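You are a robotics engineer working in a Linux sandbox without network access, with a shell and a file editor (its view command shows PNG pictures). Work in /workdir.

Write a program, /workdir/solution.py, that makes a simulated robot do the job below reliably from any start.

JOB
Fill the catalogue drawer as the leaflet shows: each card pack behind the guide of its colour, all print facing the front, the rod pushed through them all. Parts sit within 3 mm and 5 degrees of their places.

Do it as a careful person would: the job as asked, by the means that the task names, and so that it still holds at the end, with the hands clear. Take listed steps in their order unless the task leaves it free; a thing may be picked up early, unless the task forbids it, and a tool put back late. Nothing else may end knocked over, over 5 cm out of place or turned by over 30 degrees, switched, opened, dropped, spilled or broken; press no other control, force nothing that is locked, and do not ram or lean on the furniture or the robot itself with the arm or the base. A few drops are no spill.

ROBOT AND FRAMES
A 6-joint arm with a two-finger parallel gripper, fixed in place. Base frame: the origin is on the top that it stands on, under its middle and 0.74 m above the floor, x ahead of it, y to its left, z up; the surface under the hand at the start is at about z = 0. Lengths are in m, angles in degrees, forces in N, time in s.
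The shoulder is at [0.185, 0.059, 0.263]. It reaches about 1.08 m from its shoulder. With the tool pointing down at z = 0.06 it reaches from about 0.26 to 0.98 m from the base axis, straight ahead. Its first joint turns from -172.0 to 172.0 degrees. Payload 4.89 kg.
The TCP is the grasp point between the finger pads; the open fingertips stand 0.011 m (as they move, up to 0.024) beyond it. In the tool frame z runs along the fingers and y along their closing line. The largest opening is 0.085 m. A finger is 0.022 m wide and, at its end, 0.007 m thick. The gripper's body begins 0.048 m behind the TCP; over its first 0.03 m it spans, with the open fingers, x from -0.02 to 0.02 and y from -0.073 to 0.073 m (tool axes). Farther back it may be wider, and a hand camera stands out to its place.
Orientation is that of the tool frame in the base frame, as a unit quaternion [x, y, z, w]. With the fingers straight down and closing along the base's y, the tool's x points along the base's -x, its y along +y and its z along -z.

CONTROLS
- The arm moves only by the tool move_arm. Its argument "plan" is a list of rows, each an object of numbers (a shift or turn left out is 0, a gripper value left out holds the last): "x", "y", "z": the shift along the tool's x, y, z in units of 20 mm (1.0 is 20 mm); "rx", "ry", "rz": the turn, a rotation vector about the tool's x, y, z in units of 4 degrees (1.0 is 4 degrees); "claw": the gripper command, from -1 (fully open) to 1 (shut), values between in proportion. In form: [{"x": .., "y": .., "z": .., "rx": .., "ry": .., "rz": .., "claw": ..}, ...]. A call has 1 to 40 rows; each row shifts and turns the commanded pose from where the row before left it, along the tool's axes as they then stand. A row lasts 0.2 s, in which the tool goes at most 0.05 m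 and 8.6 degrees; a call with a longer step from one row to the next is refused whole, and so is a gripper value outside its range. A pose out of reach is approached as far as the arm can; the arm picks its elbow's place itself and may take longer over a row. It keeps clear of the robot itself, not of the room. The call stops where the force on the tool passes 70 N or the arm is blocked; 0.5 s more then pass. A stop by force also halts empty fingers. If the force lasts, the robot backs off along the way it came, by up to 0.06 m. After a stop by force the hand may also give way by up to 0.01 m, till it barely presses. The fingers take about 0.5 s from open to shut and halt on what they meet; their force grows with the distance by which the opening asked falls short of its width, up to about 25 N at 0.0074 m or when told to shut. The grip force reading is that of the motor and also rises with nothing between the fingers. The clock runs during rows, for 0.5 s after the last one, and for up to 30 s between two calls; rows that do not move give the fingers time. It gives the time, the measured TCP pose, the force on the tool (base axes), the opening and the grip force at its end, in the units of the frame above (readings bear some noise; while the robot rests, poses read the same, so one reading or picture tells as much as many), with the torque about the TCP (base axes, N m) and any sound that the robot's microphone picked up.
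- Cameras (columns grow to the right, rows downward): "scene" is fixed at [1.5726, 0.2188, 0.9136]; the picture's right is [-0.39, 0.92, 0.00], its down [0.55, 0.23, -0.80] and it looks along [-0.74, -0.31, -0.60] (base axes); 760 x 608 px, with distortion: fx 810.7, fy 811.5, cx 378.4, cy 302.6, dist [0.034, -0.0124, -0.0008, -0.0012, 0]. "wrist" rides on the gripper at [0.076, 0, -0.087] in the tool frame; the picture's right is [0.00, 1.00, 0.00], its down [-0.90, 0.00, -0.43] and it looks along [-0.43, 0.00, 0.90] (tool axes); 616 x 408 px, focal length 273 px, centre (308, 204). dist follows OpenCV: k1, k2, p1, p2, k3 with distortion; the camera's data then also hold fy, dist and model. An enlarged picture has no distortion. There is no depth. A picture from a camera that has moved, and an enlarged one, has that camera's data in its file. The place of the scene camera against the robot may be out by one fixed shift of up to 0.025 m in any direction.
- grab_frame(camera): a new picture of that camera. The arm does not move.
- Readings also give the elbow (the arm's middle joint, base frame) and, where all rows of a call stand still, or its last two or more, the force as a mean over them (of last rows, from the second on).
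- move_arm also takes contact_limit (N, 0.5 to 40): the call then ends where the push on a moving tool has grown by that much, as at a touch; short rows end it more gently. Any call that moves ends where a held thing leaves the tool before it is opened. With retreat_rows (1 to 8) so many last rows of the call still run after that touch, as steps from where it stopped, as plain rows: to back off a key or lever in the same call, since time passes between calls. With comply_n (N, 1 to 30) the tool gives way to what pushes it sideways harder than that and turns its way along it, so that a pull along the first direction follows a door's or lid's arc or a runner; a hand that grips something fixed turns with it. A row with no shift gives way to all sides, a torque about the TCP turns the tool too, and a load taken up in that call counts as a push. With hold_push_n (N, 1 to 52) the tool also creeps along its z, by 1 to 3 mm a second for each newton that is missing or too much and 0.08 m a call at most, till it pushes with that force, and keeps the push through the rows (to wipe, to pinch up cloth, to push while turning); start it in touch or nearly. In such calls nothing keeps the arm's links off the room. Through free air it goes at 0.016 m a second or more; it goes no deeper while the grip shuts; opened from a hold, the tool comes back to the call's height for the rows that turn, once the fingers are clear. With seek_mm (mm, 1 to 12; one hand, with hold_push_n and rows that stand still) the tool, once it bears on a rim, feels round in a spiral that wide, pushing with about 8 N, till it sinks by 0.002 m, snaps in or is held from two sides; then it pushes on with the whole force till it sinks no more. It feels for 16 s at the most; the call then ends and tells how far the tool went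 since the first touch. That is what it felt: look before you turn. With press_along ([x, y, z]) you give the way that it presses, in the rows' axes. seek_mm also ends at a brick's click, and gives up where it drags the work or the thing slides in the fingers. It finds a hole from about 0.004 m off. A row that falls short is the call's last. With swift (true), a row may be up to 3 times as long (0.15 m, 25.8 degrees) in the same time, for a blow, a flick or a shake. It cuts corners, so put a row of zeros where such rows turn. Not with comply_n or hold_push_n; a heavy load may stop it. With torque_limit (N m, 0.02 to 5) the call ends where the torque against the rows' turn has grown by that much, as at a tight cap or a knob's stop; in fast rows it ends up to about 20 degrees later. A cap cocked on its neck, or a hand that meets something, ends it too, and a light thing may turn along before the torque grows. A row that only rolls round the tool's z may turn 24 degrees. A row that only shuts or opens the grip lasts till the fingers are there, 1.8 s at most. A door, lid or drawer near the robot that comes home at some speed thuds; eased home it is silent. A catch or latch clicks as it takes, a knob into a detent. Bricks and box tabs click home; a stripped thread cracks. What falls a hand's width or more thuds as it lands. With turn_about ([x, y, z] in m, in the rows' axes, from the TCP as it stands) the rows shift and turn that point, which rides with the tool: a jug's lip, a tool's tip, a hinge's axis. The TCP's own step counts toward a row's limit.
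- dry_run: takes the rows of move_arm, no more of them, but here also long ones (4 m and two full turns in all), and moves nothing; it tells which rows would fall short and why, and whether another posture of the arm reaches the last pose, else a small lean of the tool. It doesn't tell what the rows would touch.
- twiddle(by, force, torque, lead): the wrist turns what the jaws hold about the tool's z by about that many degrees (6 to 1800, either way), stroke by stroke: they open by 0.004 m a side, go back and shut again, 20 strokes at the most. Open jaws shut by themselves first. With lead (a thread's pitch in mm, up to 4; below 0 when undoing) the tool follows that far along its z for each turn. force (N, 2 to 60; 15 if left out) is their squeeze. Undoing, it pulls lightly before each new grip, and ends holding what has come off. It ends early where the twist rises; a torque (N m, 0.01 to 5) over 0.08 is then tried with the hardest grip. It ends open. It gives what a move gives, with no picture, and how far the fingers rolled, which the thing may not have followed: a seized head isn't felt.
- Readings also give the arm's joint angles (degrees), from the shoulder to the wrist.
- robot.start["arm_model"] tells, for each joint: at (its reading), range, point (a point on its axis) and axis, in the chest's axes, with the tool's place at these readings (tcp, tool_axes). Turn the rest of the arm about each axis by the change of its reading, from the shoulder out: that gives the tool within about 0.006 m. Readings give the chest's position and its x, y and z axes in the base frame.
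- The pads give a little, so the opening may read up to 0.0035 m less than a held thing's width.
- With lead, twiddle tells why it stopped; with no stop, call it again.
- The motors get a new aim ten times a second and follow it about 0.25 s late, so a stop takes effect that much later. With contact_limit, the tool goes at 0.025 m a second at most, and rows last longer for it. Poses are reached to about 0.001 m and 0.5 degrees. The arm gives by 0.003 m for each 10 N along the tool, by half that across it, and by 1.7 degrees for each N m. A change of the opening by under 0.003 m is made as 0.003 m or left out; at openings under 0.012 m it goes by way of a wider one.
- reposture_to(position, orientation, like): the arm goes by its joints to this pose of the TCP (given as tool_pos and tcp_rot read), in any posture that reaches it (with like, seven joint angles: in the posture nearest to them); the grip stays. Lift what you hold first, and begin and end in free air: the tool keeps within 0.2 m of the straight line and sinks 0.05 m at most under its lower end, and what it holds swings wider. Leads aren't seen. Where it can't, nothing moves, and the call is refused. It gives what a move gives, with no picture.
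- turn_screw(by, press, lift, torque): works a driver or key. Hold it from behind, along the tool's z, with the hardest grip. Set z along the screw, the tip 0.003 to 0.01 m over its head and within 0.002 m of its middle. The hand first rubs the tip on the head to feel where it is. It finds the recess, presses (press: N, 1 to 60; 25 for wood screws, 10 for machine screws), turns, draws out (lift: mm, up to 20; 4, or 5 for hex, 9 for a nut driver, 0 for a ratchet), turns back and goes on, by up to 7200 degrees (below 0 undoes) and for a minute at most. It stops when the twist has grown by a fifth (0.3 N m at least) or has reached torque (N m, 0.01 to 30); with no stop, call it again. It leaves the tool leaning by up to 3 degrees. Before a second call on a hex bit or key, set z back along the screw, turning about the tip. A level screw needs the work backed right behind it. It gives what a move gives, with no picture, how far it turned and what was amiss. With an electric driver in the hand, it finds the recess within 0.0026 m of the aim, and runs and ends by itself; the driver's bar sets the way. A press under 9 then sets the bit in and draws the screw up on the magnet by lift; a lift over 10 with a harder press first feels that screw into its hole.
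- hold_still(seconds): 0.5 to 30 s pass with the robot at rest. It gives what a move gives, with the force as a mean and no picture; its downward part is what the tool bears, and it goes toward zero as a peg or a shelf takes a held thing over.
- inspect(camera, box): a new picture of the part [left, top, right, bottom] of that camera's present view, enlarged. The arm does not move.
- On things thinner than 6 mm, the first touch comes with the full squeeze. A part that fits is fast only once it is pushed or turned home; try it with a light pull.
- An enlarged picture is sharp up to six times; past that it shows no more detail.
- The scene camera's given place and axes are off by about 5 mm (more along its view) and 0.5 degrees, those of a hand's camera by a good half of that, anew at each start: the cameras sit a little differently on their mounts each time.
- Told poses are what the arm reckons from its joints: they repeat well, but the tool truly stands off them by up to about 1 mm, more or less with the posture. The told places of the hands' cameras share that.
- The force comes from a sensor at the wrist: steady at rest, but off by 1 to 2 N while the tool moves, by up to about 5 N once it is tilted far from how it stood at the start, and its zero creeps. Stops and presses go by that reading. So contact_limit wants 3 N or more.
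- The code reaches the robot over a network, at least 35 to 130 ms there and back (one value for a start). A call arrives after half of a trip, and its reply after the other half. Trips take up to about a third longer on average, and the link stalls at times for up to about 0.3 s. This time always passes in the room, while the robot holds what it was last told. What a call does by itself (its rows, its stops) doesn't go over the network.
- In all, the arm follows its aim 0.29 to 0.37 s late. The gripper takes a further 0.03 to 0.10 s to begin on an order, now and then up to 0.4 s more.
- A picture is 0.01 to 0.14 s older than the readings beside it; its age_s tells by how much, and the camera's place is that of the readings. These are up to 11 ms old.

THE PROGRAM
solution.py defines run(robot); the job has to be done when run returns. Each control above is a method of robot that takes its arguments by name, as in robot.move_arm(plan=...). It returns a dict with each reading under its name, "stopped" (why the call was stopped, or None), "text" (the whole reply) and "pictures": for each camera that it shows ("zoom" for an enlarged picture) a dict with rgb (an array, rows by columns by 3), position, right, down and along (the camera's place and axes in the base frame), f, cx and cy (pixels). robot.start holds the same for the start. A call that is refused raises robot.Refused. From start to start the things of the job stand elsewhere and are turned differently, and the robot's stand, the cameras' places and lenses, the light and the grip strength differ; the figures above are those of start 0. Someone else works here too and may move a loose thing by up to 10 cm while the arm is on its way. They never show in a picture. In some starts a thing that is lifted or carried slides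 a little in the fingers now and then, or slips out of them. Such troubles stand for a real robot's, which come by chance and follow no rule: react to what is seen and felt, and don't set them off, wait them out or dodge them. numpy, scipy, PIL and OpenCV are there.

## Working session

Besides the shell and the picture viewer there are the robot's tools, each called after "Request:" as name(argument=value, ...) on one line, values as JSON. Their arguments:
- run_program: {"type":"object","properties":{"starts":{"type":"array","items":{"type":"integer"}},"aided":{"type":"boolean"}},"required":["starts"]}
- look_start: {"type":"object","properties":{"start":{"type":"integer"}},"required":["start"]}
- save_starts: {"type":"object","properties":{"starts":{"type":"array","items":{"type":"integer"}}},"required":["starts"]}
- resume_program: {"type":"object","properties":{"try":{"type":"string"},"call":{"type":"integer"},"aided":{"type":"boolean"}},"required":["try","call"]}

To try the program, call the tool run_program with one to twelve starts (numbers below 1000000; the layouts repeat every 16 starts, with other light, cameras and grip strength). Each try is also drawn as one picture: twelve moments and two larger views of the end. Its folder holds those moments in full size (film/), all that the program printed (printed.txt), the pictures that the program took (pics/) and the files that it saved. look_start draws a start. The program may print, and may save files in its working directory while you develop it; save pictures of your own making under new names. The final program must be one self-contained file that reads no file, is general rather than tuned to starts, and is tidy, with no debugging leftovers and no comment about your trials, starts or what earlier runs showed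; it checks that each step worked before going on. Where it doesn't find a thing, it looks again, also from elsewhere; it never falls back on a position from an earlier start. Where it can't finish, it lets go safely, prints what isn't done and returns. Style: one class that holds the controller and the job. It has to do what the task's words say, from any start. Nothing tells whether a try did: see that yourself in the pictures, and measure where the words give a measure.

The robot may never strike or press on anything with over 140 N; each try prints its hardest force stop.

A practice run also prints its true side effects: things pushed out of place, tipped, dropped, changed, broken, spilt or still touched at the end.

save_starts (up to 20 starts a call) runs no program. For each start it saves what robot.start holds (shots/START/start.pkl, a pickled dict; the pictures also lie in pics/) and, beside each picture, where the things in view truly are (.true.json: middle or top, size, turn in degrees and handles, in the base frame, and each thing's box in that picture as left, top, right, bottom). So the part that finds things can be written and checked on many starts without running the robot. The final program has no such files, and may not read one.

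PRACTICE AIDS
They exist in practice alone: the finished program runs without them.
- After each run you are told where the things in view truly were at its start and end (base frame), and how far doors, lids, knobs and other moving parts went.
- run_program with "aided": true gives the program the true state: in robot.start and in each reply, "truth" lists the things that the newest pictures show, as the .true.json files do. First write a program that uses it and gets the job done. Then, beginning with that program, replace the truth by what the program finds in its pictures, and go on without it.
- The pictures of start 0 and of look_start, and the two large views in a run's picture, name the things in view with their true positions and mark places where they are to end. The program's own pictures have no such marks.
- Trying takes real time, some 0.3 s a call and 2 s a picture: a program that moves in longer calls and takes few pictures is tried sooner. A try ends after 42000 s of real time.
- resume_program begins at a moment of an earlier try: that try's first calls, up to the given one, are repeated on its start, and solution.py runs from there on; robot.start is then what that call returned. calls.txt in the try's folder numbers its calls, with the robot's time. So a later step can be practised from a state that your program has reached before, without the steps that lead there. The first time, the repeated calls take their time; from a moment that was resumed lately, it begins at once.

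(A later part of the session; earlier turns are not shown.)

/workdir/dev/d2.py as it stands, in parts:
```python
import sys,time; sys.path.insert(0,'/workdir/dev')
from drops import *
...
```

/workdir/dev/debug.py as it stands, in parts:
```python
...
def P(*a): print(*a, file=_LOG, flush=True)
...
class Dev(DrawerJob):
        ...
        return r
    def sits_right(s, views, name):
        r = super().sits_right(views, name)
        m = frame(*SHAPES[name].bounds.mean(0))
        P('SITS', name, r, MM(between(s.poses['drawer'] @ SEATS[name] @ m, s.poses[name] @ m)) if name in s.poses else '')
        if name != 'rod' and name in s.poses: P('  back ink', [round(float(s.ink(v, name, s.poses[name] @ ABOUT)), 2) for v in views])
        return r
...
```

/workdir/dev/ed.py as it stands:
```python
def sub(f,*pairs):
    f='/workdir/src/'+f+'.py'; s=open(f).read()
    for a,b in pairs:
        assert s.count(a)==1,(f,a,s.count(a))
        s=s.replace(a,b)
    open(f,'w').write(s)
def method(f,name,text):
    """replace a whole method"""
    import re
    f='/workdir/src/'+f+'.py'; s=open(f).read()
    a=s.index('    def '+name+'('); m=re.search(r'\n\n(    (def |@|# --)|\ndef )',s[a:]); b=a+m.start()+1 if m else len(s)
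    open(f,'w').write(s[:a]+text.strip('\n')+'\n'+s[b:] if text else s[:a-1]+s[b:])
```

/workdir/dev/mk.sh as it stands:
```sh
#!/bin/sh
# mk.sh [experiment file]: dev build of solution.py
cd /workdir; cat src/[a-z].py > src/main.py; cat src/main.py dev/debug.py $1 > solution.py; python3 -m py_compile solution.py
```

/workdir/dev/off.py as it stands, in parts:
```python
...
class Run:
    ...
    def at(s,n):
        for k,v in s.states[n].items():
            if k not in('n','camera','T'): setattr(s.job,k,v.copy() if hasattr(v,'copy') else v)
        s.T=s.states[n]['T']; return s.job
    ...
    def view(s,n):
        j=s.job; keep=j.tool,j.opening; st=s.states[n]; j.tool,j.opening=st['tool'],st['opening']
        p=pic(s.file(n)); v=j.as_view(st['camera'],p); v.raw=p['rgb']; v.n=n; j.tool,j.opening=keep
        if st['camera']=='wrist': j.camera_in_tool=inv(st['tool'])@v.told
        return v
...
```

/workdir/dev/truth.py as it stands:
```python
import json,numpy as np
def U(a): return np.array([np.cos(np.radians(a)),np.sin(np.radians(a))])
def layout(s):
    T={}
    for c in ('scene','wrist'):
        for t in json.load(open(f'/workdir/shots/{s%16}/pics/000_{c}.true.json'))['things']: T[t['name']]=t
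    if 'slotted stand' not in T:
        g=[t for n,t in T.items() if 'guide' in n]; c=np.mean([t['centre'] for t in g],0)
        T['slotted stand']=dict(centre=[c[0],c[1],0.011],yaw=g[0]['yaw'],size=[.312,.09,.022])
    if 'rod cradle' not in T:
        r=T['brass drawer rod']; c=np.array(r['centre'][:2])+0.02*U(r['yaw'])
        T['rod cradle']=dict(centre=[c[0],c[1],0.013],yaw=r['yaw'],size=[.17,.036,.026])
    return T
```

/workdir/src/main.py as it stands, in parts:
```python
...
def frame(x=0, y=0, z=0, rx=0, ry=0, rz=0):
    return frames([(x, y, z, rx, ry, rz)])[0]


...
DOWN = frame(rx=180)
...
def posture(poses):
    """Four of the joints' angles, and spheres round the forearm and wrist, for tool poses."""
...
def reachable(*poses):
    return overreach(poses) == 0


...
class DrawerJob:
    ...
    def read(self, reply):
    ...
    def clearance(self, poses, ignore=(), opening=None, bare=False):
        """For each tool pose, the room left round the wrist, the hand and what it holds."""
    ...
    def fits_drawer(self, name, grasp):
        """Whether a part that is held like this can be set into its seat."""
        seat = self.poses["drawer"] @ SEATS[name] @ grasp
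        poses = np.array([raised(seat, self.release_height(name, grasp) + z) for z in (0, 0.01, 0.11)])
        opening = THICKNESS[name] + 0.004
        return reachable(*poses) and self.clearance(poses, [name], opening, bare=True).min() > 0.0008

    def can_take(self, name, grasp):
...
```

Request:
run_program(starts=[39,47,49,61,80,82,83,84,85,88,90,91], aided=true)

```text
start 39: the program ran to its end; ended at 187 s after 87 calls; force stops 0; side effects: none; picture: runs/039_start39/film.png
truly, at the start (base frame, m): catalogue drawer middle [0.461, -0.358, 0.044], turned 179.0 degrees; green card pack middle [0.704, -0.363, 0.038], turned -164.0 degrees; green guide board middle [0.075, -0.402, 0.053], turned 164.0 degrees; pink card pack middle [0.823, -0.171, 0.038], turned -177.0 degrees; pink guide board middle [0.237, -0.416, 0.053], turned 164.0 degrees; yellow card pack middle [0.676, -0.459, 0.038], turned -172.0 degrees; yellow guide board middle [0.221, -0.474, 0.053], turned 164.0 degrees; blue card pack middle [0.855, -0.474, 0.038], turned 159.0 degrees; blue guide board middle [0.083, -0.373, 0.053], turned 164.0 degrees; white card pack middle [0.631, -0.18, 0.038], turned -156.0 degrees; white guide board middle [0.067, -0.431, 0.053], turned 164.0 degrees; orange card pack middle [0.851, -0.256, 0.038], turned -158.0 degrees; orange guide board middle [0.229, -0.445, 0.053], turned 164.0 degrees; brass drawer rod middle [0.288, -0.117, 0.022], turned -172.0 degrees; rod cradle middle [0.268, -0.119, 0.013], turned -172.0 degrees
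truly, at the end (base frame, m): catalogue drawer middle [0.461, -0.358, 0.044], turned 179.0 degrees; green card pack middle [0.704, -0.363, 0.038], turned -164.0 degrees; green guide board middle [0.075, -0.402, 0.053], turned 164.0 degrees; pink card pack middle [0.823, -0.171, 0.038], turned -177.0 degrees; pink guide board middle [0.237, -0.416, 0.053], turned 164.0 degrees; yellow card pack middle [0.676, -0.459, 0.038], turned -172.0 degrees; yellow guide board middle [0.221, -0.474, 0.053], turned 164.0 degrees; blue card pack middle [0.855, -0.474, 0.038], turned 159.0 degrees; blue guide board middle [0.083, -0.373, 0.053], turned 164.0 degrees; white card pack middle [0.631, -0.18, 0.038], turned -156.0 degrees; white guide board middle [0.067, -0.431, 0.053], turned 164.0 degrees; orange card pack middle [0.555, -0.361, 0.044], turned -91.0 degrees; orange guide board middle [0.229, -0.445, 0.053], turned 164.0 degrees; brass drawer rod middle [0.288, -0.117, 0.022], turned -172.0 degrees; leaflet middle [0.555, -0.606, 0.133], turned -178.0 degrees; rod cradle middle [0.268, -0.119, 0.013], turned -172.0 degrees
Trying again: the orange pack slipped out of the fingers.
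Trying again: the orange pack slipped out of the fingers.
~^^^^^^^^^^^^^^^^^^^^^^^^
TypeError: Dev.sits_right() takes 3 positional arguments but 4 were given

start 47: the program ran to its end; ended at 72 s after 42 calls; force stops 0; side effects: none; picture: runs/039_start47/film.png
truly, at the start (base frame, m): catalogue drawer middle [0.511, -0.285, 0.044], turned -180.0 degrees; green card pack middle [0.72, -0.295, 0.038], turned -178.0 degrees; green guide board middle [0.121, -0.311, 0.053], turned -175.0 degrees; pink card pack middle [0.898, -0.218, 0.038], turned 170.0 degrees; pink guide board middle [0.278, -0.269, 0.053], turned -175.0 degrees; yellow card pack middle [0.797, -0.376, 0.038], turned -33.0 degrees; yellow guide board middle [0.283, -0.328, 0.053], turned -175.0 degrees; blue card pack middle [0.842, -0.508, 0.038], turned -50.0 degrees; blue guide board middle [0.119, -0.281, 0.053], turned -175.0 degrees; white card pack middle [0.742, -0.113, 0.038], turned 142.0 degrees; white guide board middle [0.124, -0.341, 0.053], turned -175.0 degrees; orange card pack middle [0.882, -0.293, 0.038], turned 174.0 degrees; orange guide board middle [0.281, -0.298, 0.053], turned -175.0 degrees; brass drawer rod middle [0.314, -0.083, 0.022], turned -176.0 degrees; leaflet middle [0.422, -0.568, 0.133], turned 180.0 degrees; slotted stand middle [0.201, -0.305, 0.011], turned -175.0 degrees
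truly, at the end (base frame, m): catalogue drawer middle [0.511, -0.285, 0.044], turned -180.0 degrees; green card pack middle [0.72, -0.295, 0.038], turned -178.0 degrees; green guide board middle [0.121, -0.311, 0.053], turned -175.0 degrees; pink card pack middle [0.898, -0.218, 0.038], turned 170.0 degrees; pink guide board middle [0.278, -0.269, 0.053], turned -175.0 degrees; yellow card pack middle [0.797, -0.376, 0.038], turned -33.0 degrees; yellow guide board middle [0.283, -0.328, 0.053], turned -175.0 degrees; blue card pack middle [0.842, -0.508, 0.038], turned -50.0 degrees; blue guide board middle [0.119, -0.281, 0.053], turned -175.0 degrees; white card pack middle [0.742, -0.113, 0.038], turned 142.0 degrees; white guide board middle [0.124, -0.341, 0.053], turned -175.0 degrees; orange card pack middle [0.604, -0.285, 0.044], turned -90.0 degrees; orange guide board middle [0.281, -0.298, 0.053], turned -175.0 degrees; brass drawer rod middle [0.314, -0.083, 0.022], turned -176.0 degrees; leaflet middle [0.422, -0.568, 0.133], turned 180.0 degrees; rod cradle middle [0.294, -0.084, 0.013], turned -176.0 degrees
~^^^^^^^^^^^^^^^^^^^^^^^^
TypeError: Dev.sits_right() takes 3 positional arguments but 4 were given

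start 49: the program ran to its end; ended at 76 s after 42 calls; force stops 0; side effects: none; picture: runs/039_start49/film.png
truly, at the start (base frame, m): catalogue drawer middle [0.492, -0.298, 0.044], turned 177.0 degrees; green card pack middle [0.694, -0.292, 0.038], turned 177.0 degrees; green guide board middle [0.116, -0.338, 0.053], turned 178.0 degrees; pink card pack middle [0.916, -0.124, 0.038], turned -147.0 degrees; pink guide board middle [0.277, -0.314, 0.053], turned 178.0 degrees; yellow card pack middle [0.722, -0.377, 0.038], turned 152.0 degrees; yellow guide board middle [0.274, -0.374, 0.053], turned 178.0 degrees; blue card pack middle [0.863, -0.368, 0.038], turned -27.0 degrees; blue guide board middle [0.117, -0.308, 0.053], turned 178.0 degrees; white card pack middle [0.73, -0.165, 0.038], turned -179.0 degrees; white guide board middle [0.114, -0.368, 0.053], turned 178.0 degrees; orange card pack middle [0.857, -0.264, 0.038], turned -160.0 degrees; orange guide board middle [0.275, -0.344, 0.053], turned 178.0 degrees; brass drawer rod middle [0.335, -0.072, 0.022], turned -151.0 degrees; rod cradle middle [0.317, -0.082, 0.013], turned -151.0 degrees; slotted stand middle [0.196, -0.341, 0.011], turned 178.0 degrees
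truly, at the end (base frame, m): catalogue drawer middle [0.492, -0.298, 0.044], turned 177.0 degrees; green card pack middle [0.694, -0.292, 0.038], turned 177.0 degrees; green guide board middle [0.116, -0.338, 0.053], turned 178.0 degrees; pink card pack middle [0.916, -0.124, 0.038], turned -147.0 degrees; pink guide board middle [0.277, -0.314, 0.053], turned 178.0 degrees; yellow card pack middle [0.722, -0.377, 0.038], turned 152.0 degrees; yellow guide board middle [0.274, -0.374, 0.053], turned 178.0 degrees; blue card pack middle [0.863, -0.368, 0.038], turned -27.0 degrees; blue guide board middle [0.117, -0.308, 0.053], turned 178.0 degrees; white card pack middle [0.73, -0.165, 0.038], turned -179.0 degrees; white guide board middle [0.114, -0.368, 0.053], turned 178.0 degrees; orange card pack middle [0.585, -0.303, 0.044], turned -93.0 degrees; orange guide board middle [0.275, -0.344, 0.053], turned 178.0 degrees; brass drawer rod middle [0.335, -0.072, 0.022], turned -151.0 degrees; leaflet middle [0.567, -0.56, 0.133], turned -177.0 degrees; rod cradle middle [0.317, -0.082, 0.013], turned -151.0 degrees
~^^^^^^^^^^^^^^^^^^^^^^^^
TypeError: Dev.sits_right() takes 3 positional arguments but 4 were given

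start 61: the program ran to its end; ended at 80 s after 42 calls; force stops 0; side effects: none; picture: runs/039_start61/film.png
truly, at the start (base frame, m): catalogue drawer middle [0.517, -0.359, 0.044], turned 175.0 degrees; green card pack middle [0.721, -0.367, 0.038], turned -172.0 degrees; green guide board middle [0.104, -0.393, 0.053], turned -175.0 degrees; pink card pack middle [0.834, -0.161, 0.038], turned -43.0 degrees; pink guide board middle [0.261, -0.349, 0.053], turned -175.0 degrees; yellow card pack middle [0.731, -0.42, 0.038], turned -177.0 degrees; yellow guide board middle [0.266, -0.409, 0.053], turned -175.0 degrees; blue card pack middle [0.884, -0.448, 0.038], turned 173.0 degrees; blue guide board middle [0.101, -0.363, 0.053], turned -175.0 degrees; white card pack middle [0.661, -0.153, 0.038], turned -173.0 degrees; white guide board middle [0.106, -0.423, 0.053], turned -175.0 degrees; orange card pack middle [0.915, -0.304, 0.038], turned -162.0 degrees; orange guide board middle [0.263, -0.379, 0.053], turned -175.0 degrees; brass drawer rod middle [0.317, -0.155, 0.022], turned -147.0 degrees; rod cradle middle [0.3, -0.166, 0.013], turned -147.0 degrees
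truly, at the end (base frame, m): catalogue drawer middle [0.517, -0.359, 0.044], turned 175.0 degrees; green card pack middle [0.721, -0.367, 0.038], turned -172.0 degrees; green guide board middle [0.104, -0.393, 0.053], turned -175.0 degrees; pink card pack middle [0.834, -0.161, 0.038], turned -43.0 degrees; pink guide board middle [0.261, -0.349, 0.053], turned -175.0 degrees; yellow card pack middle [0.731, -0.42, 0.038], turned -177.0 degrees; yellow guide board middle [0.266, -0.409, 0.053], turned -175.0 degrees; blue card pack middle [0.884, -0.448, 0.038], turned 173.0 degrees; blue guide board middle [0.101, -0.363, 0.053], turned -175.0 degrees; white card pack middle [0.661, -0.153, 0.038], turned -173.0 degrees; white guide board middle [0.106, -0.423, 0.053], turned -175.0 degrees; orange card pack middle [0.61, -0.367, 0.044], turned -95.0 degrees; orange guide board middle [0.263, -0.379, 0.053], turned -175.0 degrees; brass drawer rod middle [0.317, -0.155, 0.022], turned -147.0 degrees; leaflet middle [0.49, -0.58, 0.133], turned 178.0 degrees; rod cradle middle [0.3, -0.166, 0.013], turned -147.0 degrees
~^^^^^^^^^^^^^^^^^^^^^^^^
TypeError: Dev.sits_right() takes 3 positional arguments but 4 were given

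start 80: the program ran to its end; ended at 78 s after 42 calls; force stops 0; side effects: none; picture: runs/039_start80/film.png
truly, at the start (base frame, m): catalogue drawer middle [0.495, -0.215, 0.044], turned 180.0 degrees; green card pack middle [0.719, -0.214, 0.038], turned -180.0 degrees; green guide board middle [0.118, -0.299, 0.053], turned -178.0 degrees; pink card pack middle [0.86, -0.043, 0.038], turned 143.0 degrees; pink guide board middle [0.277, -0.263, 0.053], turned -178.0 degrees; yellow card pack middle [0.746, -0.355, 0.038], turned 166.0 degrees; yellow guide board middle [0.279, -0.323, 0.053], turned -178.0 degrees; blue card pack middle [0.921, -0.413, 0.038], turned 158.0 degrees; blue guide board middle [0.117, -0.269, 0.053], turned -178.0 degrees; white card pack middle [0.573, -0.096, 0.038], turned -11.0 degrees; white guide board middle [0.119, -0.329, 0.053], turned -178.0 degrees; orange card pack middle [0.922, -0.194, 0.038], turned 146.0 degrees; orange guide board middle [0.278, -0.293, 0.053], turned -178.0 degrees; brass drawer rod middle [0.352, -0.052, 0.022], turned 167.0 degrees; leaflet middle [0.546, -0.515, 0.133], turned -178.0 degrees; slotted stand middle [0.198, -0.296, 0.011], turned -178.0 degrees
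truly, at the end (base frame, m): catalogue drawer middle [0.495, -0.215, 0.044], turned -180.0 degrees; green card pack middle [0.719, -0.214, 0.038], turned -180.0 degrees; green guide board middle [0.118, -0.299, 0.053], turned -178.0 degrees; pink card pack middle [0.86, -0.043, 0.038], turned 143.0 degrees; pink guide board middle [0.277, -0.263, 0.053], turned -178.0 degrees; yellow card pack middle [0.746, -0.355, 0.038], turned 166.0 degrees; yellow guide board middle [0.279, -0.323, 0.053], turned -178.0 degrees; blue card pack middle [0.921, -0.413, 0.038], turned 158.0 degrees; blue guide board middle [0.117, -0.269, 0.053], turned -178.0 degrees; white card pack middle [0.573, -0.096, 0.038], turned -11.0 degrees; white guide board middle [0.119, -0.329, 0.053], turned -178.0 degrees; orange card pack middle [0.588, -0.216, 0.044], turned -90.0 degrees; orange guide board middle [0.278, -0.293, 0.053], turned -178.0 degrees; brass drawer rod middle [0.352, -0.052, 0.022], turned 167.0 degrees; leaflet middle [0.546, -0.515, 0.133], turned -178.0 degrees; rod cradle middle [0.332, -0.047, 0.013], turned 167.0 degrees
~^^^^^^^^^^^^^^^^^^^^^^^^
TypeError: Dev.sits_right() takes 3 positional arguments but 4 were given

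start 82: the program ran to its end; ended at 72 s after 42 calls; force stops 0; side effects: none; picture: runs/039_start82/film.png
truly, at the start (base frame, m): catalogue drawer middle [0.462, -0.297, 0.044], turned 176.0 degrees; green card pack middle [0.677, -0.296, 0.038], turned 165.0 degrees; green guide board middle [0.081, -0.295, 0.053], turned 178.0 degrees; pink card pack middle [0.85, -0.113, 0.038], turned 58.0 degrees; pink guide board middle [0.242, -0.272, 0.053], turned 178.0 degrees; yellow card pack middle [0.667, -0.383, 0.038], turned 178.0 degrees; yellow guide board middle [0.239, -0.332, 0.053], turned 178.0 degrees; blue card pack middle [0.927, -0.363, 0.038], turned 170.0 degrees; blue guide board middle [0.082, -0.265, 0.053], turned 178.0 degrees; white card pack middle [0.681, -0.103, 0.038], turned 162.0 degrees; white guide board middle [0.079, -0.325, 0.053], turned 178.0 degrees; orange card pack middle [0.755, -0.204, 0.038], turned -176.0 degrees; orange guide board middle [0.24, -0.302, 0.053], turned 178.0 degrees; brass drawer rod middle [0.329, -0.045, 0.022], turned -156.0 degrees; leaflet middle [0.621, -0.535, 0.133], turned -175.0 degrees
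truly, at the end (base frame, m): catalogue drawer middle [0.462, -0.297, 0.044], turned 176.0 degrees; green card pack middle [0.677, -0.296, 0.038], turned 165.0 degrees; green guide board middle [0.081, -0.295, 0.053], turned 178.0 degrees; pink card pack middle [0.85, -0.113, 0.038], turned 58.0 degrees; pink guide board middle [0.242, -0.272, 0.053], turned 178.0 degrees; yellow card pack middle [0.667, -0.383, 0.038], turned 178.0 degrees; yellow guide board middle [0.239, -0.332, 0.053], turned 178.0 degrees; blue card pack middle [0.927, -0.363, 0.038], turned 170.0 degrees; blue guide board middle [0.082, -0.265, 0.053], turned 178.0 degrees; white card pack middle [0.681, -0.103, 0.038], turned 162.0 degrees; white guide board middle [0.079, -0.325, 0.053], turned 178.0 degrees; orange card pack middle [0.555, -0.302, 0.044], turned -94.0 degrees; orange guide board middle [0.24, -0.302, 0.053], turned 178.0 degrees; brass drawer rod middle [0.329, -0.045, 0.022], turned -156.0 degrees; leaflet middle [0.621, -0.535, 0.133], turned -175.0 degrees; rod cradle middle [0.31, -0.053, 0.013], turned -156.0 degrees
~^^^^^^^^^^^^^^^^^^^^^^^^
TypeError: Dev.sits_right() takes 3 positional arguments but 4 were given

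start 83: the program ran to its end; ended at 79 s after 42 calls; force stops 0; side effects: none; picture: runs/039_start83/film.png
truly, at the start (base frame, m): catalogue drawer middle [0.436, -0.288, 0.044], turned -171.0 degrees; green card pack middle [0.669, -0.295, 0.038], turned -179.0 degrees; green guide board middle [0.018, -0.324, 0.053], turned -176.0 degrees; pink card pack middle [0.787, -0.119, 0.038], turned 147.0 degrees; pink guide board middle [0.176, -0.283, 0.053], turned -176.0 degrees; yellow card pack middle [0.636, -0.382, 0.038], turned 125.0 degrees; yellow guide board middle [0.18, -0.343, 0.053], turned -176.0 degrees; blue card pack middle [0.777, -0.443, 0.038], turned 156.0 degrees; blue guide board middle [0.016, -0.294, 0.053], turned -176.0 degrees; white card pack middle [0.51, -0.072, 0.038], turned -144.0 degrees; white guide board middle [0.02, -0.353, 0.053], turned -176.0 degrees; orange card pack middle [0.817, -0.34, 0.038], turned 149.0 degrees; orange guide board middle [0.178, -0.313, 0.053], turned -176.0 degrees; brass drawer rod middle [0.26, -0.132, 0.022], turned -164.0 degrees
truly, at the end (base frame, m): catalogue drawer middle [0.436, -0.288, 0.044], turned -171.0 degrees; green card pack middle [0.669, -0.295, 0.038], turned -179.0 degrees; green guide board middle [0.018, -0.324, 0.053], turned -176.0 degrees; pink card pack middle [0.787, -0.119, 0.038], turned 147.0 degrees; pink guide board middle [0.176, -0.283, 0.053], turned -176.0 degrees; yellow card pack middle [0.636, -0.382, 0.038], turned 125.0 degrees; yellow guide board middle [0.18, -0.343, 0.053], turned -176.0 degrees; blue card pack middle [0.777, -0.443, 0.038], turned 156.0 degrees; blue guide board middle [0.016, -0.294, 0.053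], turned -176.0 degrees; white card pack middle [0.51, -0.072, 0.038], turned -144.0 degrees; white guide board middle [0.02, -0.353, 0.053], turned -176.0 degrees; orange card pack middle [0.528, -0.272, 0.044], turned -80.0 degrees; orange guide board middle [0.178, -0.313, 0.053], turned -176.0 degrees; brass drawer rod middle [0.26, -0.132, 0.022], turned -164.0 degrees; leaflet middle [0.461, -0.561, 0.133], turned -178.0 degrees; rod cradle middle [0.241, -0.136, 0.013], turned -164.0 degrees
~^^^^^^^^^^^^^^^^^^^^^^^^
TypeError: Dev.sits_right() takes 3 positional arguments but 4 were given

start 84: the program ran to its end; ended at 78 s after 42 calls; force stops 0; side effects: none; picture: runs/039_start84/film.png
truly, at the start (base frame, m): catalogue drawer middle [0.5, -0.284, 0.044], turned 177.0 degrees; green card pack middle [0.731, -0.289, 0.038], turned 176.0 degrees; green guide board middle [0.116, -0.293, 0.053], turned 165.0 degrees; pink card pack middle [0.84, -0.071, 0.038], turned -68.0 degrees; pink guide board middle [0.279, -0.307, 0.053], turned 165.0 degrees; yellow card pack middle [0.7, -0.364, 0.038], turned 179.0 degrees; yellow guide board middle [0.263, -0.365, 0.053], turned 165.0 degrees; blue card pack middle [0.853, -0.461, 0.038], turned 18.0 degrees; blue guide board middle [0.124, -0.264, 0.053], turned 165.0 degrees; white card pack middle [0.713, -0.196, 0.038], turned 176.0 degrees; white guide board middle [0.108, -0.322, 0.053], turned 165.0 degrees; orange card pack middle [0.904, -0.247, 0.038], turned -175.0 degrees; orange guide board middle [0.271, -0.336, 0.053], turned 165.0 degrees; brass drawer rod middle [0.334, -0.037, 0.022], turned 157.0 degrees; rod cradle middle [0.316, -0.029, 0.013], turned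 157.0 degrees
truly, at the end (base frame, m): catalogue drawer middle [0.5, -0.284, 0.044], turned 177.0 degrees; green card pack middle [0.731, -0.289, 0.038], turned 176.0 degrees; green guide board middle [0.116, -0.293, 0.053], turned 165.0 degrees; pink card pack middle [0.84, -0.071, 0.038], turned -68.0 degrees; pink guide board middle [0.279, -0.307, 0.053], turned 165.0 degrees; yellow card pack middle [0.7, -0.364, 0.038], turned 179.0 degrees; yellow guide board middle [0.263, -0.365, 0.053], turned 165.0 degrees; blue card pack middle [0.853, -0.461, 0.038], turned 18.0 degrees; blue guide board middle [0.124, -0.264, 0.053], turned 165.0 degrees; white card pack middle [0.713, -0.196, 0.038], turned 176.0 degrees; white guide board middle [0.108, -0.322, 0.053], turned 165.0 degrees; orange card pack middle [0.593, -0.289, 0.044], turned -94.0 degrees; orange guide board middle [0.271, -0.336, 0.053], turned 165.0 degrees; brass drawer rod middle [0.334, -0.037, 0.022], turned 157.0 degrees; leaflet middle [0.5, -0.547, 0.133], turned 179.0 degrees; rod cradle middle [0.316, -0.029, 0.013], turned 157.0 degrees
~^^^^^^^^^^^^^^^^^^^^^^^^
TypeError: Dev.sits_right() takes 3 positional arguments but 4 were given

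start 85: the program ran to its end; ended at 79 s after 42 calls; force stops 0; side effects: none; picture: runs/039_start85/film.png
truly, at the start (base frame, m): catalogue drawer middle [0.486, -0.33, 0.044], turned 175.0 degrees; green card pack middle [0.752, -0.359, 0.038], turned -179.0 degrees; green guide board middle [0.102, -0.348, 0.053], turned 178.0 degrees; pink card pack middle [0.828, -0.147, 0.038], turned -17.0 degrees; pink guide board middle [0.263, -0.324, 0.053], turned 178.0 degrees; yellow card pack middle [0.736, -0.412, 0.038], turned 174.0 degrees; yellow guide board middle [0.261, -0.384, 0.053], turned 178.0 degrees; blue card pack middle [0.888, -0.5, 0.038], turned -178.0 degrees; blue guide board middle [0.103, -0.318, 0.053], turned 178.0 degrees; white card pack middle [0.717, -0.241, 0.038], turned 36.0 degrees; white guide board middle [0.101, -0.378, 0.053], turned 178.0 degrees; orange card pack middle [0.897, -0.324, 0.038], turned 13.0 degrees; orange guide board middle [0.262, -0.354, 0.053], turned 178.0 degrees; brass drawer rod middle [0.369, -0.134, 0.022], turned 158.0 degrees; rod cradle middle [0.35, -0.126, 0.013], turned 158.0 degrees
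truly, at the end (base frame, m): catalogue drawer middle [0.486, -0.33, 0.044], turned 175.0 degrees; green card pack middle [0.752, -0.359, 0.038], turned -179.0 degrees; green guide board middle [0.102, -0.348, 0.053], turned 178.0 degrees; pink card pack middle [0.828, -0.147, 0.038], turned -17.0 degrees; pink guide board middle [0.263, -0.324, 0.053], turned 178.0 degrees; yellow card pack middle [0.736, -0.412, 0.038], turned 174.0 degrees; yellow guide board middle [0.261, -0.384, 0.053], turned 178.0 degrees; blue card pack middle [0.888, -0.5, 0.038], turned -178.0 degrees; blue guide board middle [0.103, -0.318, 0.053], turned 178.0 degrees; white card pack middle [0.717, -0.241, 0.038], turned 36.0 degrees; white guide board middle [0.101, -0.378, 0.053], turned 178.0 degrees; orange card pack middle [0.579, -0.338, 0.044], turned -95.0 degrees; orange guide board middle [0.262, -0.354, 0.053], turned 178.0 degrees; brass drawer rod middle [0.369, -0.134, 0.022], turned 158.0 degrees; leaflet middle [0.483, -0.601, 0.133], turned -179.0 degrees; rod cradle middle [0.35, -0.126, 0.013], turned 158.0 degrees
~^^^^^^^^^^^^^^^^^^^^^^^^
TypeError: Dev.sits_right() takes 3 positional arguments but 4 were given

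start 88: the program ran to its end; ended at 76 s after 42 calls; force stops 0; side effects: none; picture: runs/039_start88/film.png
truly, at the start (base frame, m): catalogue drawer middle [0.434, -0.346, 0.044], turned -168.0 degrees; green card pack middle [0.65, -0.328, 0.038], turned -177.0 degrees; green guide board middle [0.002, -0.33, 0.053], turned -177.0 degrees; pink card pack middle [0.776, -0.162, 0.038], turned -168.0 degrees; pink guide board middle [0.16, -0.291, 0.053], turned -177.0 degrees; yellow card pack middle [0.712, -0.427, 0.038], turned -81.0 degrees; yellow guide board middle [0.163, -0.351, 0.053], turned -177.0 degrees; blue card pack middle [0.835, -0.456, 0.038], turned 167.0 degrees; blue guide board middle [0.0, -0.3, 0.053], turned -177.0 degrees; white card pack middle [0.574, -0.146, 0.038], turned 146.0 degrees; white guide board middle [0.003, -0.36, 0.053], turned -177.0 degrees; orange card pack middle [0.856, -0.263, 0.038], turned -161.0 degrees; orange guide board middle [0.161, -0.321, 0.053], turned -177.0 degrees; brass drawer rod middle [0.332, -0.07, 0.022], turned 168.0 degrees; leaflet middle [0.489, -0.61, 0.133], turned 178.0 degrees; rod cradle middle [0.313, -0.065, 0.013], turned 168.0 degrees
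truly, at the end (base frame, m): catalogue drawer middle [0.434, -0.346, 0.044], turned -168.0 degrees; green card pack middle [0.65, -0.328, 0.038], turned -177.0 degrees; green guide board middle [0.002, -0.33, 0.053], turned -177.0 degrees; pink card pack middle [0.776, -0.162, 0.038], turned -168.0 degrees; pink guide board middle [0.16, -0.291, 0.053], turned -177.0 degrees; yellow card pack middle [0.712, -0.427, 0.038], turned -81.0 degrees; yellow guide board middle [0.163, -0.351, 0.053], turned -177.0 degrees; blue card pack middle [0.835, -0.456, 0.038], turned 167.0 degrees; blue guide board middle [0.0, -0.3, 0.053], turned -177.0 degrees; white card pack middle [0.574, -0.146, 0.038], turned 146.0 degrees; white guide board middle [0.003, -0.36, 0.053], turned -177.0 degrees; orange card pack middle [0.526, -0.327, 0.044], turned -78.0 degrees; orange guide board middle [0.161, -0.321, 0.053], turned -177.0 degrees; brass drawer rod middle [0.332, -0.07, 0.022], turned 168.0 degrees; leaflet middle [0.489, -0.61, 0.133], turned 178.0 degrees; rod cradle middle [0.313, -0.065, 0.013], turned 168.0 degrees
~^^^^^^^^^^^^^^^^^^^^^^^^
TypeError: Dev.sits_right() takes 3 positional arguments but 4 were given

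start 90: the program ran to its end; ended at 75 s after 42 calls; force stops 0; side effects: none; picture: runs/039_start90/film.png
truly, at the start (base frame, m): catalogue drawer middle [0.447, -0.366, 0.044], turned 159.0 degrees; green card pack middle [0.674, -0.348, 0.038], turned 177.0 degrees; green guide board middle [0.024, -0.471, 0.053], turned -156.0 degrees; pink card pack middle [0.834, -0.147, 0.038], turned -178.0 degrees; pink guide board middle [0.158, -0.378, 0.053], turned -156.0 degrees; yellow card pack middle [0.681, -0.433, 0.038], turned -40.0 degrees; yellow guide board middle [0.182, -0.433, 0.053], turned -156.0 degrees; blue card pack middle [0.82, -0.531, 0.038], turned -164.0 degrees; blue guide board middle [0.012, -0.443, 0.053], turned -156.0 degrees; white card pack middle [0.649, -0.185, 0.038], turned 159.0 degrees; white guide board middle [0.036, -0.498, 0.053], turned -156.0 degrees; orange card pack middle [0.819, -0.442, 0.038], turned -156.0 degrees; orange guide board middle [0.17, -0.405, 0.053], turned -156.0 degrees; brass drawer rod middle [0.3, -0.128, 0.022], turned 162.0 degrees; rod cradle middle [0.281, -0.121, 0.013], turned 162.0 degrees
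truly, at the end (base frame, m): catalogue drawer middle [0.447, -0.366, 0.044], turned 159.0 degrees; green card pack middle [0.674, -0.348, 0.038], turned 177.0 degrees; green guide board middle [0.024, -0.471, 0.053], turned -156.0 degrees; pink card pack middle [0.834, -0.147, 0.038], turned -178.0 degrees; pink guide board middle [0.158, -0.378, 0.053], turned -156.0 degrees; yellow card pack middle [0.681, -0.433, 0.038], turned -40.0 degrees; yellow guide board middle [0.182, -0.433, 0.053], turned -156.0 degrees; blue card pack middle [0.82, -0.531, 0.038], turned -164.0 degrees; blue guide board middle [0.012, -0.443, 0.053], turned -156.0 degrees; white card pack middle [0.649, -0.185, 0.038], turned 159.0 degrees; white guide board middle [0.036, -0.498, 0.053], turned -156.0 degrees; orange card pack middle [0.534, -0.399, 0.044], turned -111.0 degrees; orange guide board middle [0.17, -0.405, 0.053], turned -156.0 degrees; brass drawer rod middle [0.3, -0.128, 0.022], turned 162.0 degrees; leaflet middle [0.525, -0.597, 0.133], turned 180.0 degrees; rod cradle middle [0.281, -0.121, 0.013], turned 162.0 degrees
~^^^^^^^^^^^^^^^^^^^^^^^^
TypeError: Dev.sits_right() takes 3 positional arguments but 4 were given

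start 91: the program ran to its end; ended at 85 s after 42 calls; force stops 0; side effects: none; picture: runs/039_start91/film.png
truly, at the start (base frame, m): catalogue drawer middle [0.436, -0.365, 0.044], turned -179.0 degrees; green card pack middle [0.661, -0.366, 0.038], turned 175.0 degrees; green guide board middle [0.031, -0.438, 0.053], turned -177.0 degrees; pink card pack middle [0.811, -0.204, 0.038], turned -154.0 degrees; pink guide board middle [0.189, -0.399, 0.053], turned -177.0 degrees; yellow card pack middle [0.641, -0.413, 0.038], turned -180.0 degrees; yellow guide board middle [0.193, -0.459, 0.053], turned -177.0 degrees; blue card pack middle [0.831, -0.478, 0.038], turned 165.0 degrees; blue guide board middle [0.03, -0.408, 0.053], turned -177.0 degrees; white card pack middle [0.553, -0.175, 0.038], turned 82.0 degrees; white guide board middle [0.033, -0.468, 0.053], turned -177.0 degrees; orange card pack middle [0.849, -0.335, 0.038], turned 32.0 degrees; orange guide board middle [0.191, -0.429, 0.053], turned -177.0 degrees; brass drawer rod middle [0.269, -0.227, 0.022], turned 173.0 degrees
truly, at the end (base frame, m): catalogue drawer middle [0.436, -0.365, 0.044], turned -179.0 degrees; green card pack middle [0.661, -0.366, 0.038], turned 175.0 degrees; green guide board middle [0.031, -0.438, 0.053], turned -177.0 degrees; pink card pack middle [0.811, -0.204, 0.038], turned -154.0 degrees; pink guide board middle [0.189, -0.399, 0.053], turned -177.0 degrees; yellow card pack middle [0.641, -0.413, 0.038], turned -180.0 degrees; yellow guide board middle [0.193, -0.459, 0.053], turned -177.0 degrees; blue card pack middle [0.831, -0.478, 0.038], turned 165.0 degrees; blue guide board middle [0.03, -0.408, 0.053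], turned -177.0 degrees; white card pack middle [0.553, -0.175, 0.038], turned 82.0 degrees; white guide board middle [0.033, -0.468, 0.053], turned -177.0 degrees; orange card pack middle [0.529, -0.363, 0.044], turned -89.0 degrees; orange guide board middle [0.191, -0.429, 0.053], turned -177.0 degrees; brass drawer rod middle [0.269, -0.227, 0.022], turned 173.0 degrees; leaflet middle [0.535, -0.58, 0.133], turned -178.0 degrees; rod cradle middle [0.249, -0.224, 0.013], turned 173.0 degrees
~^^^^^^^^^^^^^^^^^^^^^^^^
TypeError: Dev.sits_right() takes 3 positional arguments but 4 were given
```

```bash
cd /workdir && sed -i 's/def sits_right(s, views, name):/def sits_right(s, views, name, *a):/; s/super().sits_right(views, name)/super().sits_right(views, name, *a)/' dev/debug.py; for d in runs/039*; do grep "feel True" $d/log.txt | tail -2 | cut -c22-48 | tr '\n' ' '; echo; done; grep -h "^search " runs/039*/log.txt | sed -E 's/search (.*) score ([0-9.]+).*/\2 \1/' | sort | head -5; python3 - <<'E'
import sys; sys.path.insert(0,'/workdir/dev')
from ed import *
sub('c',('''        return reachable(*poses) and self.clearance(poses, [name], opening, bare=True).min() > 0.0008
''','''        return (grasp[2, 2] < -0.8 and reachable(*poses)
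                and self.clearance(poses, [name], opening, bare=True).min() > 0.0008)
'''))
E
dev/mk.sh dev/x11.py
```

```text
 [ 0.17 -1.46  0.74 -0.06 -  [ 0.13  0.53  0.43 -0.06 - 
 [-0.49 -0.29  0.9  -0.09 -  [ 0.61  0.2   0.6  -0.09 - 
 [-0.45  0.04  1.19 -0.08    [ 0.16 -0.23  0.79 -0.08   
 [-0.08  0.72  1.22 -0.09   
 [-0.6  -1.06  0.61  0.11 -  [ 0.5  -0.77  0.9   0.11 - 
 [-0.46  0.03  0.29  0.18    [-0.46  0.03  0.29  0.18   
 [-0.26 -0.02  0.65  0.34 -  [-0.26 -0.02  0.65  0.34 - 
 [-0.63 -0.2   1.04 -0.04 -  [ 0.05  0.14  1.24 -0.04 - 
 [ 0.09 -0.15  1.11  0.18 -  [ 0.09 -0.15  1.11  0.18 - 
 [ 0.24  0.18  0.64 -0.29 -  [ 0.26  0.28  0.64 -0.29 - 
 [ 0.17  0.84  1.62  0.16 -  [-0.46 -0.04  1.12  0.16 - 
 [-0.41 -0.93  0.7   0.16 -  [ 0.04 -0.65  0.9  -0.25   
0.38 leaflet
0.42 leaflet
0.42 leaflet
0.43 leaflet
0.46 leaflet
```

Request:
run_program(starts=[47,49], aided=true)

```text
start 47: the program ran to its end; ended at 610 s after 361 calls; force stops 0; side effects: none; picture: runs/040_start47/film.png
truly, at the start (base frame, m): catalogue drawer middle [0.511, -0.285, 0.044], turned -180.0 degrees; green card pack middle [0.72, -0.295, 0.038], turned -178.0 degrees; green guide board middle [0.121, -0.311, 0.053], turned -175.0 degrees; pink card pack middle [0.898, -0.218, 0.038], turned 170.0 degrees; pink guide board middle [0.278, -0.269, 0.053], turned -175.0 degrees; yellow card pack middle [0.797, -0.376, 0.038], turned -33.0 degrees; yellow guide board middle [0.283, -0.328, 0.053], turned -175.0 degrees; blue card pack middle [0.842, -0.508, 0.038], turned -50.0 degrees; blue guide board middle [0.119, -0.281, 0.053], turned -175.0 degrees; white card pack middle [0.742, -0.113, 0.038], turned 142.0 degrees; white guide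 board middle [0.124, -0.341, 0.053], turned -175.0 degrees; orange card pack middle [0.882, -0.293, 0.038], turned 174.0 degrees; orange guide board middle [0.281, -0.298, 0.053], turned -175.0 degrees; brass drawer rod middle [0.314, -0.083, 0.022], turned -176.0 degrees; leaflet middle [0.422, -0.568, 0.133], turned 180.0 degrees; slotted stand middle [0.201, -0.305, 0.011], turned -175.0 degrees
truly, at the end (base frame, m): catalogue drawer middle [0.507, -0.256, 0.044], turned 167.0 degrees; green card pack middle [0.438, -0.242, 0.044], turned -102.0 degrees; green guide board middle [0.421, -0.237, 0.054], turned -103.0 degrees; pink card pack middle [0.47, -0.248, 0.044], turned -103.0 degrees; pink guide board middle [0.453, -0.244, 0.054], turned -103.0 degrees; yellow card pack middle [0.502, -0.255, 0.044], turned -103.0 degrees; yellow guide board middle [0.485, -0.251, 0.054], turned -103.0 degrees; blue card pack middle [0.534, -0.262, 0.044], turned -103.0 degrees; blue guide board middle [0.518, -0.258, 0.054], turned -103.0 degrees; white card pack middle [0.567, -0.27, 0.044], turned -103.0 degrees; white guide board middle [0.55, -0.266, 0.054], turned -103.0 degrees; orange card pack middle [0.599, -0.277, 0.044], turned -103.0 degrees; orange guide board middle [0.582, -0.274, 0.054], turned -103.0 degrees; brass drawer rod middle [0.388, -0.212, 0.079], turned -179.0 degrees; leaflet middle [0.422, -0.568, 0.133], turned 180.0 degrees; slotted stand middle [0.201, -0.305, 0.011], turned -175.0 degrees

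start 49: the program ran to its end; ended at 760 s after 415 calls; force stops 0; side effects: none; picture: runs/040_start49/film.png
truly, at the start (base frame, m): catalogue drawer middle [0.492, -0.298, 0.044], turned 177.0 degrees; green card pack middle [0.694, -0.292, 0.038], turned 177.0 degrees; green guide board middle [0.116, -0.338, 0.053], turned 178.0 degrees; pink card pack middle [0.916, -0.124, 0.038], turned -147.0 degrees; pink guide board middle [0.277, -0.314, 0.053], turned 178.0 degrees; yellow card pack middle [0.722, -0.377, 0.038], turned 152.0 degrees; yellow guide board middle [0.274, -0.374, 0.053], turned 178.0 degrees; blue card pack middle [0.863, -0.368, 0.038], turned -27.0 degrees; blue guide board middle [0.117, -0.308, 0.053], turned 178.0 degrees; white card pack middle [0.73, -0.165, 0.038], turned -179.0 degrees; white guide board middle [0.114, -0.368, 0.053], turned 178.0 degrees; orange card pack middle [0.857, -0.264, 0.038], turned -160.0 degrees; orange guide board middle [0.275, -0.344, 0.053], turned 178.0 degrees; brass drawer rod middle [0.335, -0.072, 0.022], turned -151.0 degrees; rod cradle middle [0.317, -0.082, 0.013], turned -151.0 degrees; slotted stand middle [0.196, -0.341, 0.011], turned 178.0 degrees
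truly, at the end (base frame, m): catalogue drawer middle [0.49, -0.291, 0.044], turned 174.0 degrees; green card pack middle [0.418, -0.283, 0.044], turned -97.0 degrees; green guide board middle [0.402, -0.282, 0.054], turned -96.0 degrees; pink card pack middle [0.451, -0.288, 0.044], turned -96.0 degrees; pink guide board middle [0.435, -0.286, 0.054], turned -96.0 degrees; yellow card pack middle [0.484, -0.29, 0.044], turned -96.0 degrees; yellow guide board middle [0.467, -0.289, 0.054], turned -96.0 degrees; blue card pack middle [0.516, -0.293, 0.044], turned -96.0 degrees; blue guide board middle [0.5, -0.292, 0.054], turned -96.0 degrees; white card pack middle [0.549, -0.298, 0.044], turned -96.0 degrees; white guide board middle [0.533, -0.296, 0.054], turned -96.0 degrees; orange card pack middle [0.582, -0.301, 0.044], turned -97.0 degrees; orange guide board middle [0.565, -0.3, 0.054], turned -96.0 degrees; brass drawer rod middle [0.335, -0.072, 0.022], turned -151.0 degrees; rod cradle middle [0.317, -0.082, 0.013], turned -151.0 degrees; slotted stand middle [0.196, -0.341, 0.011], turned 178.0 degrees
Trying again: the white guide slipped out of the fingers.
Trying again: the pink guide slipped out of the fingers.
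  raise RuntimeError("the arm was stopped on its way")
RuntimeError: the arm was stopped on its way
```

```bash
cd /workdir && sed -n '/^> take_rod/,$p' runs/040_start49/log.txt | grep -v "^measure\|^TRUE" | tail -22 | cut -c1-420 | head -12; grep -A8 "slipped" runs/040_start49/log.txt | grep -E "^[>!]|^search" | cut -c1-150; grep -E "feel|stopped" runs/039_start61/log.txt | cut -c1-200
```

```text
  #408 t=746 move 15  p=[255.9 -37.8 252.9] w=85.3 F=[1.4, 0.4, -0.4] M=[-0.05, 0.21, 0.0]   
  #410 t=751 move 20  p=[ 309.3 -147.5  252.9] w=85.3 F=[0.2, 0.2, 0.4] M=[-0.05, 0.04, 0.0]   
  #413 t=758 move 28  p=[405.7 -77.4 175. ] w=85.3 F=[-0.4, 0.1, -0.5] M=[-0.03, -0.07, 0.02]   
  #415 t=760 move 9  p=[275.5 -75.3 174.6] w=85.3 F=[1.0, 0.6, -0.3] M=[-0.09, 0.14, -0.01]   out of reach, approached as far as the arm can: row 8 (row 8: the arm would meet the robot's body; short by 0.009 m and 4.0 degrees)
Traceback (most recent call last):
  File "solution.py", line 1690, in run
    try: experiment(job)
         ~~~~~~~~~~^^^^^
  File "solution.py", line 1725, in experiment
    ns += [v.n for v in job.look_round(np.array(t['centre']), 0.14, 0.24)]
                        ~~~~~~~~~~~~~~^^^^^^^^^^^^^^^^^^^^^^^^^^^^^^^^^^^
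  File "solution.py", line 1259, in look_round
! take_part: RuntimeError('the white guide slipped out of the fingers')
! file_part: RuntimeError('the white guide slipped out of the fingers')
> file_part ['white guide'] (after call 105)
> locate_guides [] (after call 105)
! take_part: RuntimeError('the pink guide slipped out of the fingers')
! file_part: RuntimeError('the pink guide slipped out of the fingers')
> file_part ['pink guide'] (after call 286)
> locate_guides [] (after call 286)
! take_rod: RuntimeError('the rod slipped out of the fingers')
  #36 t=73 move 31 {'contact_limit': 4} p=[ 610.  -366.6   93.8] w=24.0 F=[0.4, -0.2, -1.2] M=[0.0, 0.04, 0.0] stopped in row 31: the force on the tool changed by as much as was asked; the commanded p
    feel False vs seat [-1.05 -0.15  1.22 -0.1   0.29 -0.19]
    feel True vs seat [-0.08  0.72  1.22 -0.09  0.12 -0.19]
```

```bash
cd /workdir && grep -H "^search leaflet" runs/0[234]*/log.txt | sed -E 's/runs.(.*).log.txt:search leaflet score ([0-9.]+) at .*\] (ERR.*) tilt.*/\2 \1 \3/' | sort | awk 'NR<=6 || NR%12==0' | cut -c1-150;  grep -h "^search leaflet" runs/0[234]*/log.txt | grep -o "ERR.*tilt" | python3 -c "
import sys,re,numpy as np
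A=np.array([[float(x) for x in re.findall(r'-?[\d.]+',l)] for l in sys.stdin]); print(len(A),abs(A).max(0),A.std(0))"; grep -h "would meet\|short by" runs/0[234]*/log.txt | sed -E 's/w=.*out of reach, approached as far as the arm can//' | cut -c1-220 | head; cat > /tmp/a.py <<'E'
import sys; sys.path.insert(0,'/workdir/dev')
from off import *
r=Run('040_start49'); n=max(r.states); j=r.at(n); r.view(n); j.pace=.045
print(open(r.d+'/calls.txt').read()[-600:])
for turn in range(0,360,15):
    p=frame(.2755-.005,-.075,.175,rz=turn)@DOWN; P=posture(p[None]); print(turn,P.first.round(),P.elbow.round(),P.last.round(),(j.clearance(p[None])*1e3).round(),(p@j.camera_in_tool)[:2,3],end=' | ')
E
python3 /tmp/a.py
```

```text
0.36 028_start53 ERR [ -8.3 -13.9   0. ] yaw 1.5
0.37 029_start66 ERR [ -0.1 -14.5   0. ] yaw -0.9
0.38 028_start53 ERR [-7.6 -6.3 -0. ] yaw -5.8
0.38 039_start80 ERR [-15.9 -18.1   0. ] yaw -1.3
0.39 028_start53 ERR [-6.   1.9  0. ] yaw 1.0
0.40 020_start21 ERR [-241.3 -190.     0. ] yaw -47.1
0.42 039_start91 ERR [10.2 -8.5  0. ] yaw 1.3
0.48 028_start45 ERR [ -6.7 -19.5   0. ] yaw -2.8
0.52 028_start46 ERR [ -1.  -10.9   0. ] yaw -1.6
0.58 020_start16 ERR [-1.4 -8.5 -0. ] yaw -0.2
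0.72 020_start19 ERR [ -1.1 -12.    0. ] yaw -1.2
60 [301.5 190.    0.   47.1] [50.48145036 29.51720868  0.         10.55957846]
0 0.035 0 0 {'stopped': None, 'text': "would fall short: row 12, 13, 14, 15, 16, 17, 18, 19, 20, 21, 22, 23, 24, 25, 26, 27, 28, 29, 30, 31, 32, 33, 34, 35 (row 12: the arm would meet the robot's body; short by 0.008 m a
0 0.035 0 90 {'stopped': None, 'text': "would fall short: row 12, 13, 14, 15, 16, 17, 18, 19, 20, 21, 22, 23, 24, 25, 26, 27, 28, 29, 30, 31, 32, 33, 34, 35 (row 12: the arm would meet the robot's body; short by 0.008 m 
0 0.035 0 -90 {'stopped': None, 'text': 'would fall short: row 1, 2, 3, 4, 5, 6, 7, 8, 9, 10, 11, 12, 13, 14, 15, 16, 17, 18, 19, 20, 21, 22, 23, 24, 25, 26, 27, 28, 29, 30, 31, 32, 33, 34, 35 (row 1: joint 6 at its end 
0 0.035 15 0 {'stopped': None, 'text': "would fall short: row 23, 24, 25, 26, 27, 28, 29, 30, 31, 32, 33, 34, 35 (row 23: the arm would meet the robot's body; short by 0.007 m and 0.0 degrees; another posture of the arm 
0 0.035 30 0 {'stopped': None, 'text': "would fall short: row 33, 34, 35 (row 33: the arm would meet the robot's body; short by 0.005 m and 0.0 degrees; no clear posture reaches the last pose from here; it does with the 
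0 0.08 0 0 {'stopped': None, 'text': "would fall short: row 13, 14, 15, 16, 17, 18, 19, 20, 21, 22, 23, 24, 25, 26, 27, 28, 29, 30, 31, 32, 33, 34, 35 (row 13: the arm would meet the robot's body; short by 0.003 m and 0.
0 0.08 0 90 {'stopped': None, 'text': "would fall short: row 13, 14, 15, 16, 17, 18, 19, 20, 21, 22, 23, 24, 25, 26, 27, 28, 29, 30, 31, 32, 33, 34, 35 (row 13: the arm would meet the robot's body; short by 0.003 m and 0
0 0.08 0 -90 {'stopped': None, 'text': 'would fall short: row 1, 2, 3, 4, 5, 6, 7, 8, 9, 10, 11, 12, 13, 14, 15, 16, 17, 18, 19, 20, 21, 22, 23, 24, 25, 26, 27, 28, 29, 30, 31, 32, 33, 34, 35 (row 1: joint 6 at its end (
0 0.08 15 0 {'stopped': None, 'text': "would fall short: row 24, 25, 26, 27, 28, 29, 30, 31, 32, 33, 34, 35 (row 24: the arm would meet the robot's body; short by 0.003 m and 0.0 degrees; another posture of the arm reach
0 0.08 30 0 {'stopped': None, 'text': "would fall short: row 35 (row 35: the arm would meet the robot's body; short by 0.004 m and 0.0 degrees; no clear posture reaches the last pose from here; it does with the tool turn
87 699.6 s move_arm
388 702.6 s move_arm
389 705.6 s move_arm
390 706.9 s move_arm
391 708.7 s move_arm
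392 710.5 s move_arm
393 715.5 s move_arm
394 715.6 s inspect
395 720.1 s move_arm
396 720.2 s inspect
397 725.5 s move_arm
398 728.4 s move_arm
399 728.5 s inspect
400 731.2 s move_arm
401 732.5 s move_arm
402 734.3 s move_arm
403 735.5 s move_arm
404 738.3 s move_arm
405 740.0 s move_arm
406 741.6 s move_arm
407 741.8 s inspect
408 745.7 s move_arm
409 745.8 s inspect
410 750.7 s move_arm
411 750.8 s inspect
412 751.0 s inspect
413 757.5 s move_arm
414 757.6 s inspect
415 760.2 s move_arm

0 [-56.] [156.] [124.] [80.] [ 0.35 -0.07] | 15 [-56.] [156.] [109.] [82.] [ 0.35 -0.05] | 30 [-56.] [156.] [94.] [85.] [ 0.34 -0.04] | 45 [-56.] [156.] [79.] [75.] [ 0.32 -0.02] | 60 [-56.] [156.] [64.] [67.] [ 0.31 -0.01] | 75 [-56.] [156.] [49.] [64.] [ 0.29 -0.  ] | 90 [-56.] [156.] [34.] [64.] [0.27 0.  ] | 105 [-56.] [156.] [19.] [64.] [ 0.25 -0.  ] | 120 [-56.] [156.] [4.] [67.] [ 0.23 -0.01] | 135 [-56.] [156.] [-11.] [75.] [ 0.22 -0.02] | 150 [-56.] [156.] [-26.] [72.] [ 0.2  -0.04] | 165 [-56.] [156.] [-41.] [67.] [ 0.2  -0.06] | 180 [-56.] [156.] [-56.] [66.] [ 0.19 -0.08] | 195 [-56.] [156.] [-71.] [67.] [ 0.2 -0.1] | 210 [-56.] [156.] [-86.] [72.] [ 0.2  -0.11] | 225 [-56.] [156.] [-101.] [75.] [ 0.22 -0.13] | 240 [-56.] [156.] [-116.] [67.] [ 0.23 -0.14] | 255 [-56.] [156.] [-131.] [64.] [ 0.25 -0.15] | 270 [-56.] [156.] [-146.] [64.] [ 0.27 -0.15] | 285 [-56.] [156.] [-161.] [64.] [ 0.29 -0.15] | 300 [-56.] [156.] [-176.] [67.] [ 0.31 -0.14] | 315 [-56.] [156.] [169.] [75.] [ 0.33 -0.13] | 330 [-56.] [156.] [154.] [85.] [ 0.34 -0.11] | 345 [-56.] [156.] [139.] [82.] [ 0.35 -0.09] | 
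```

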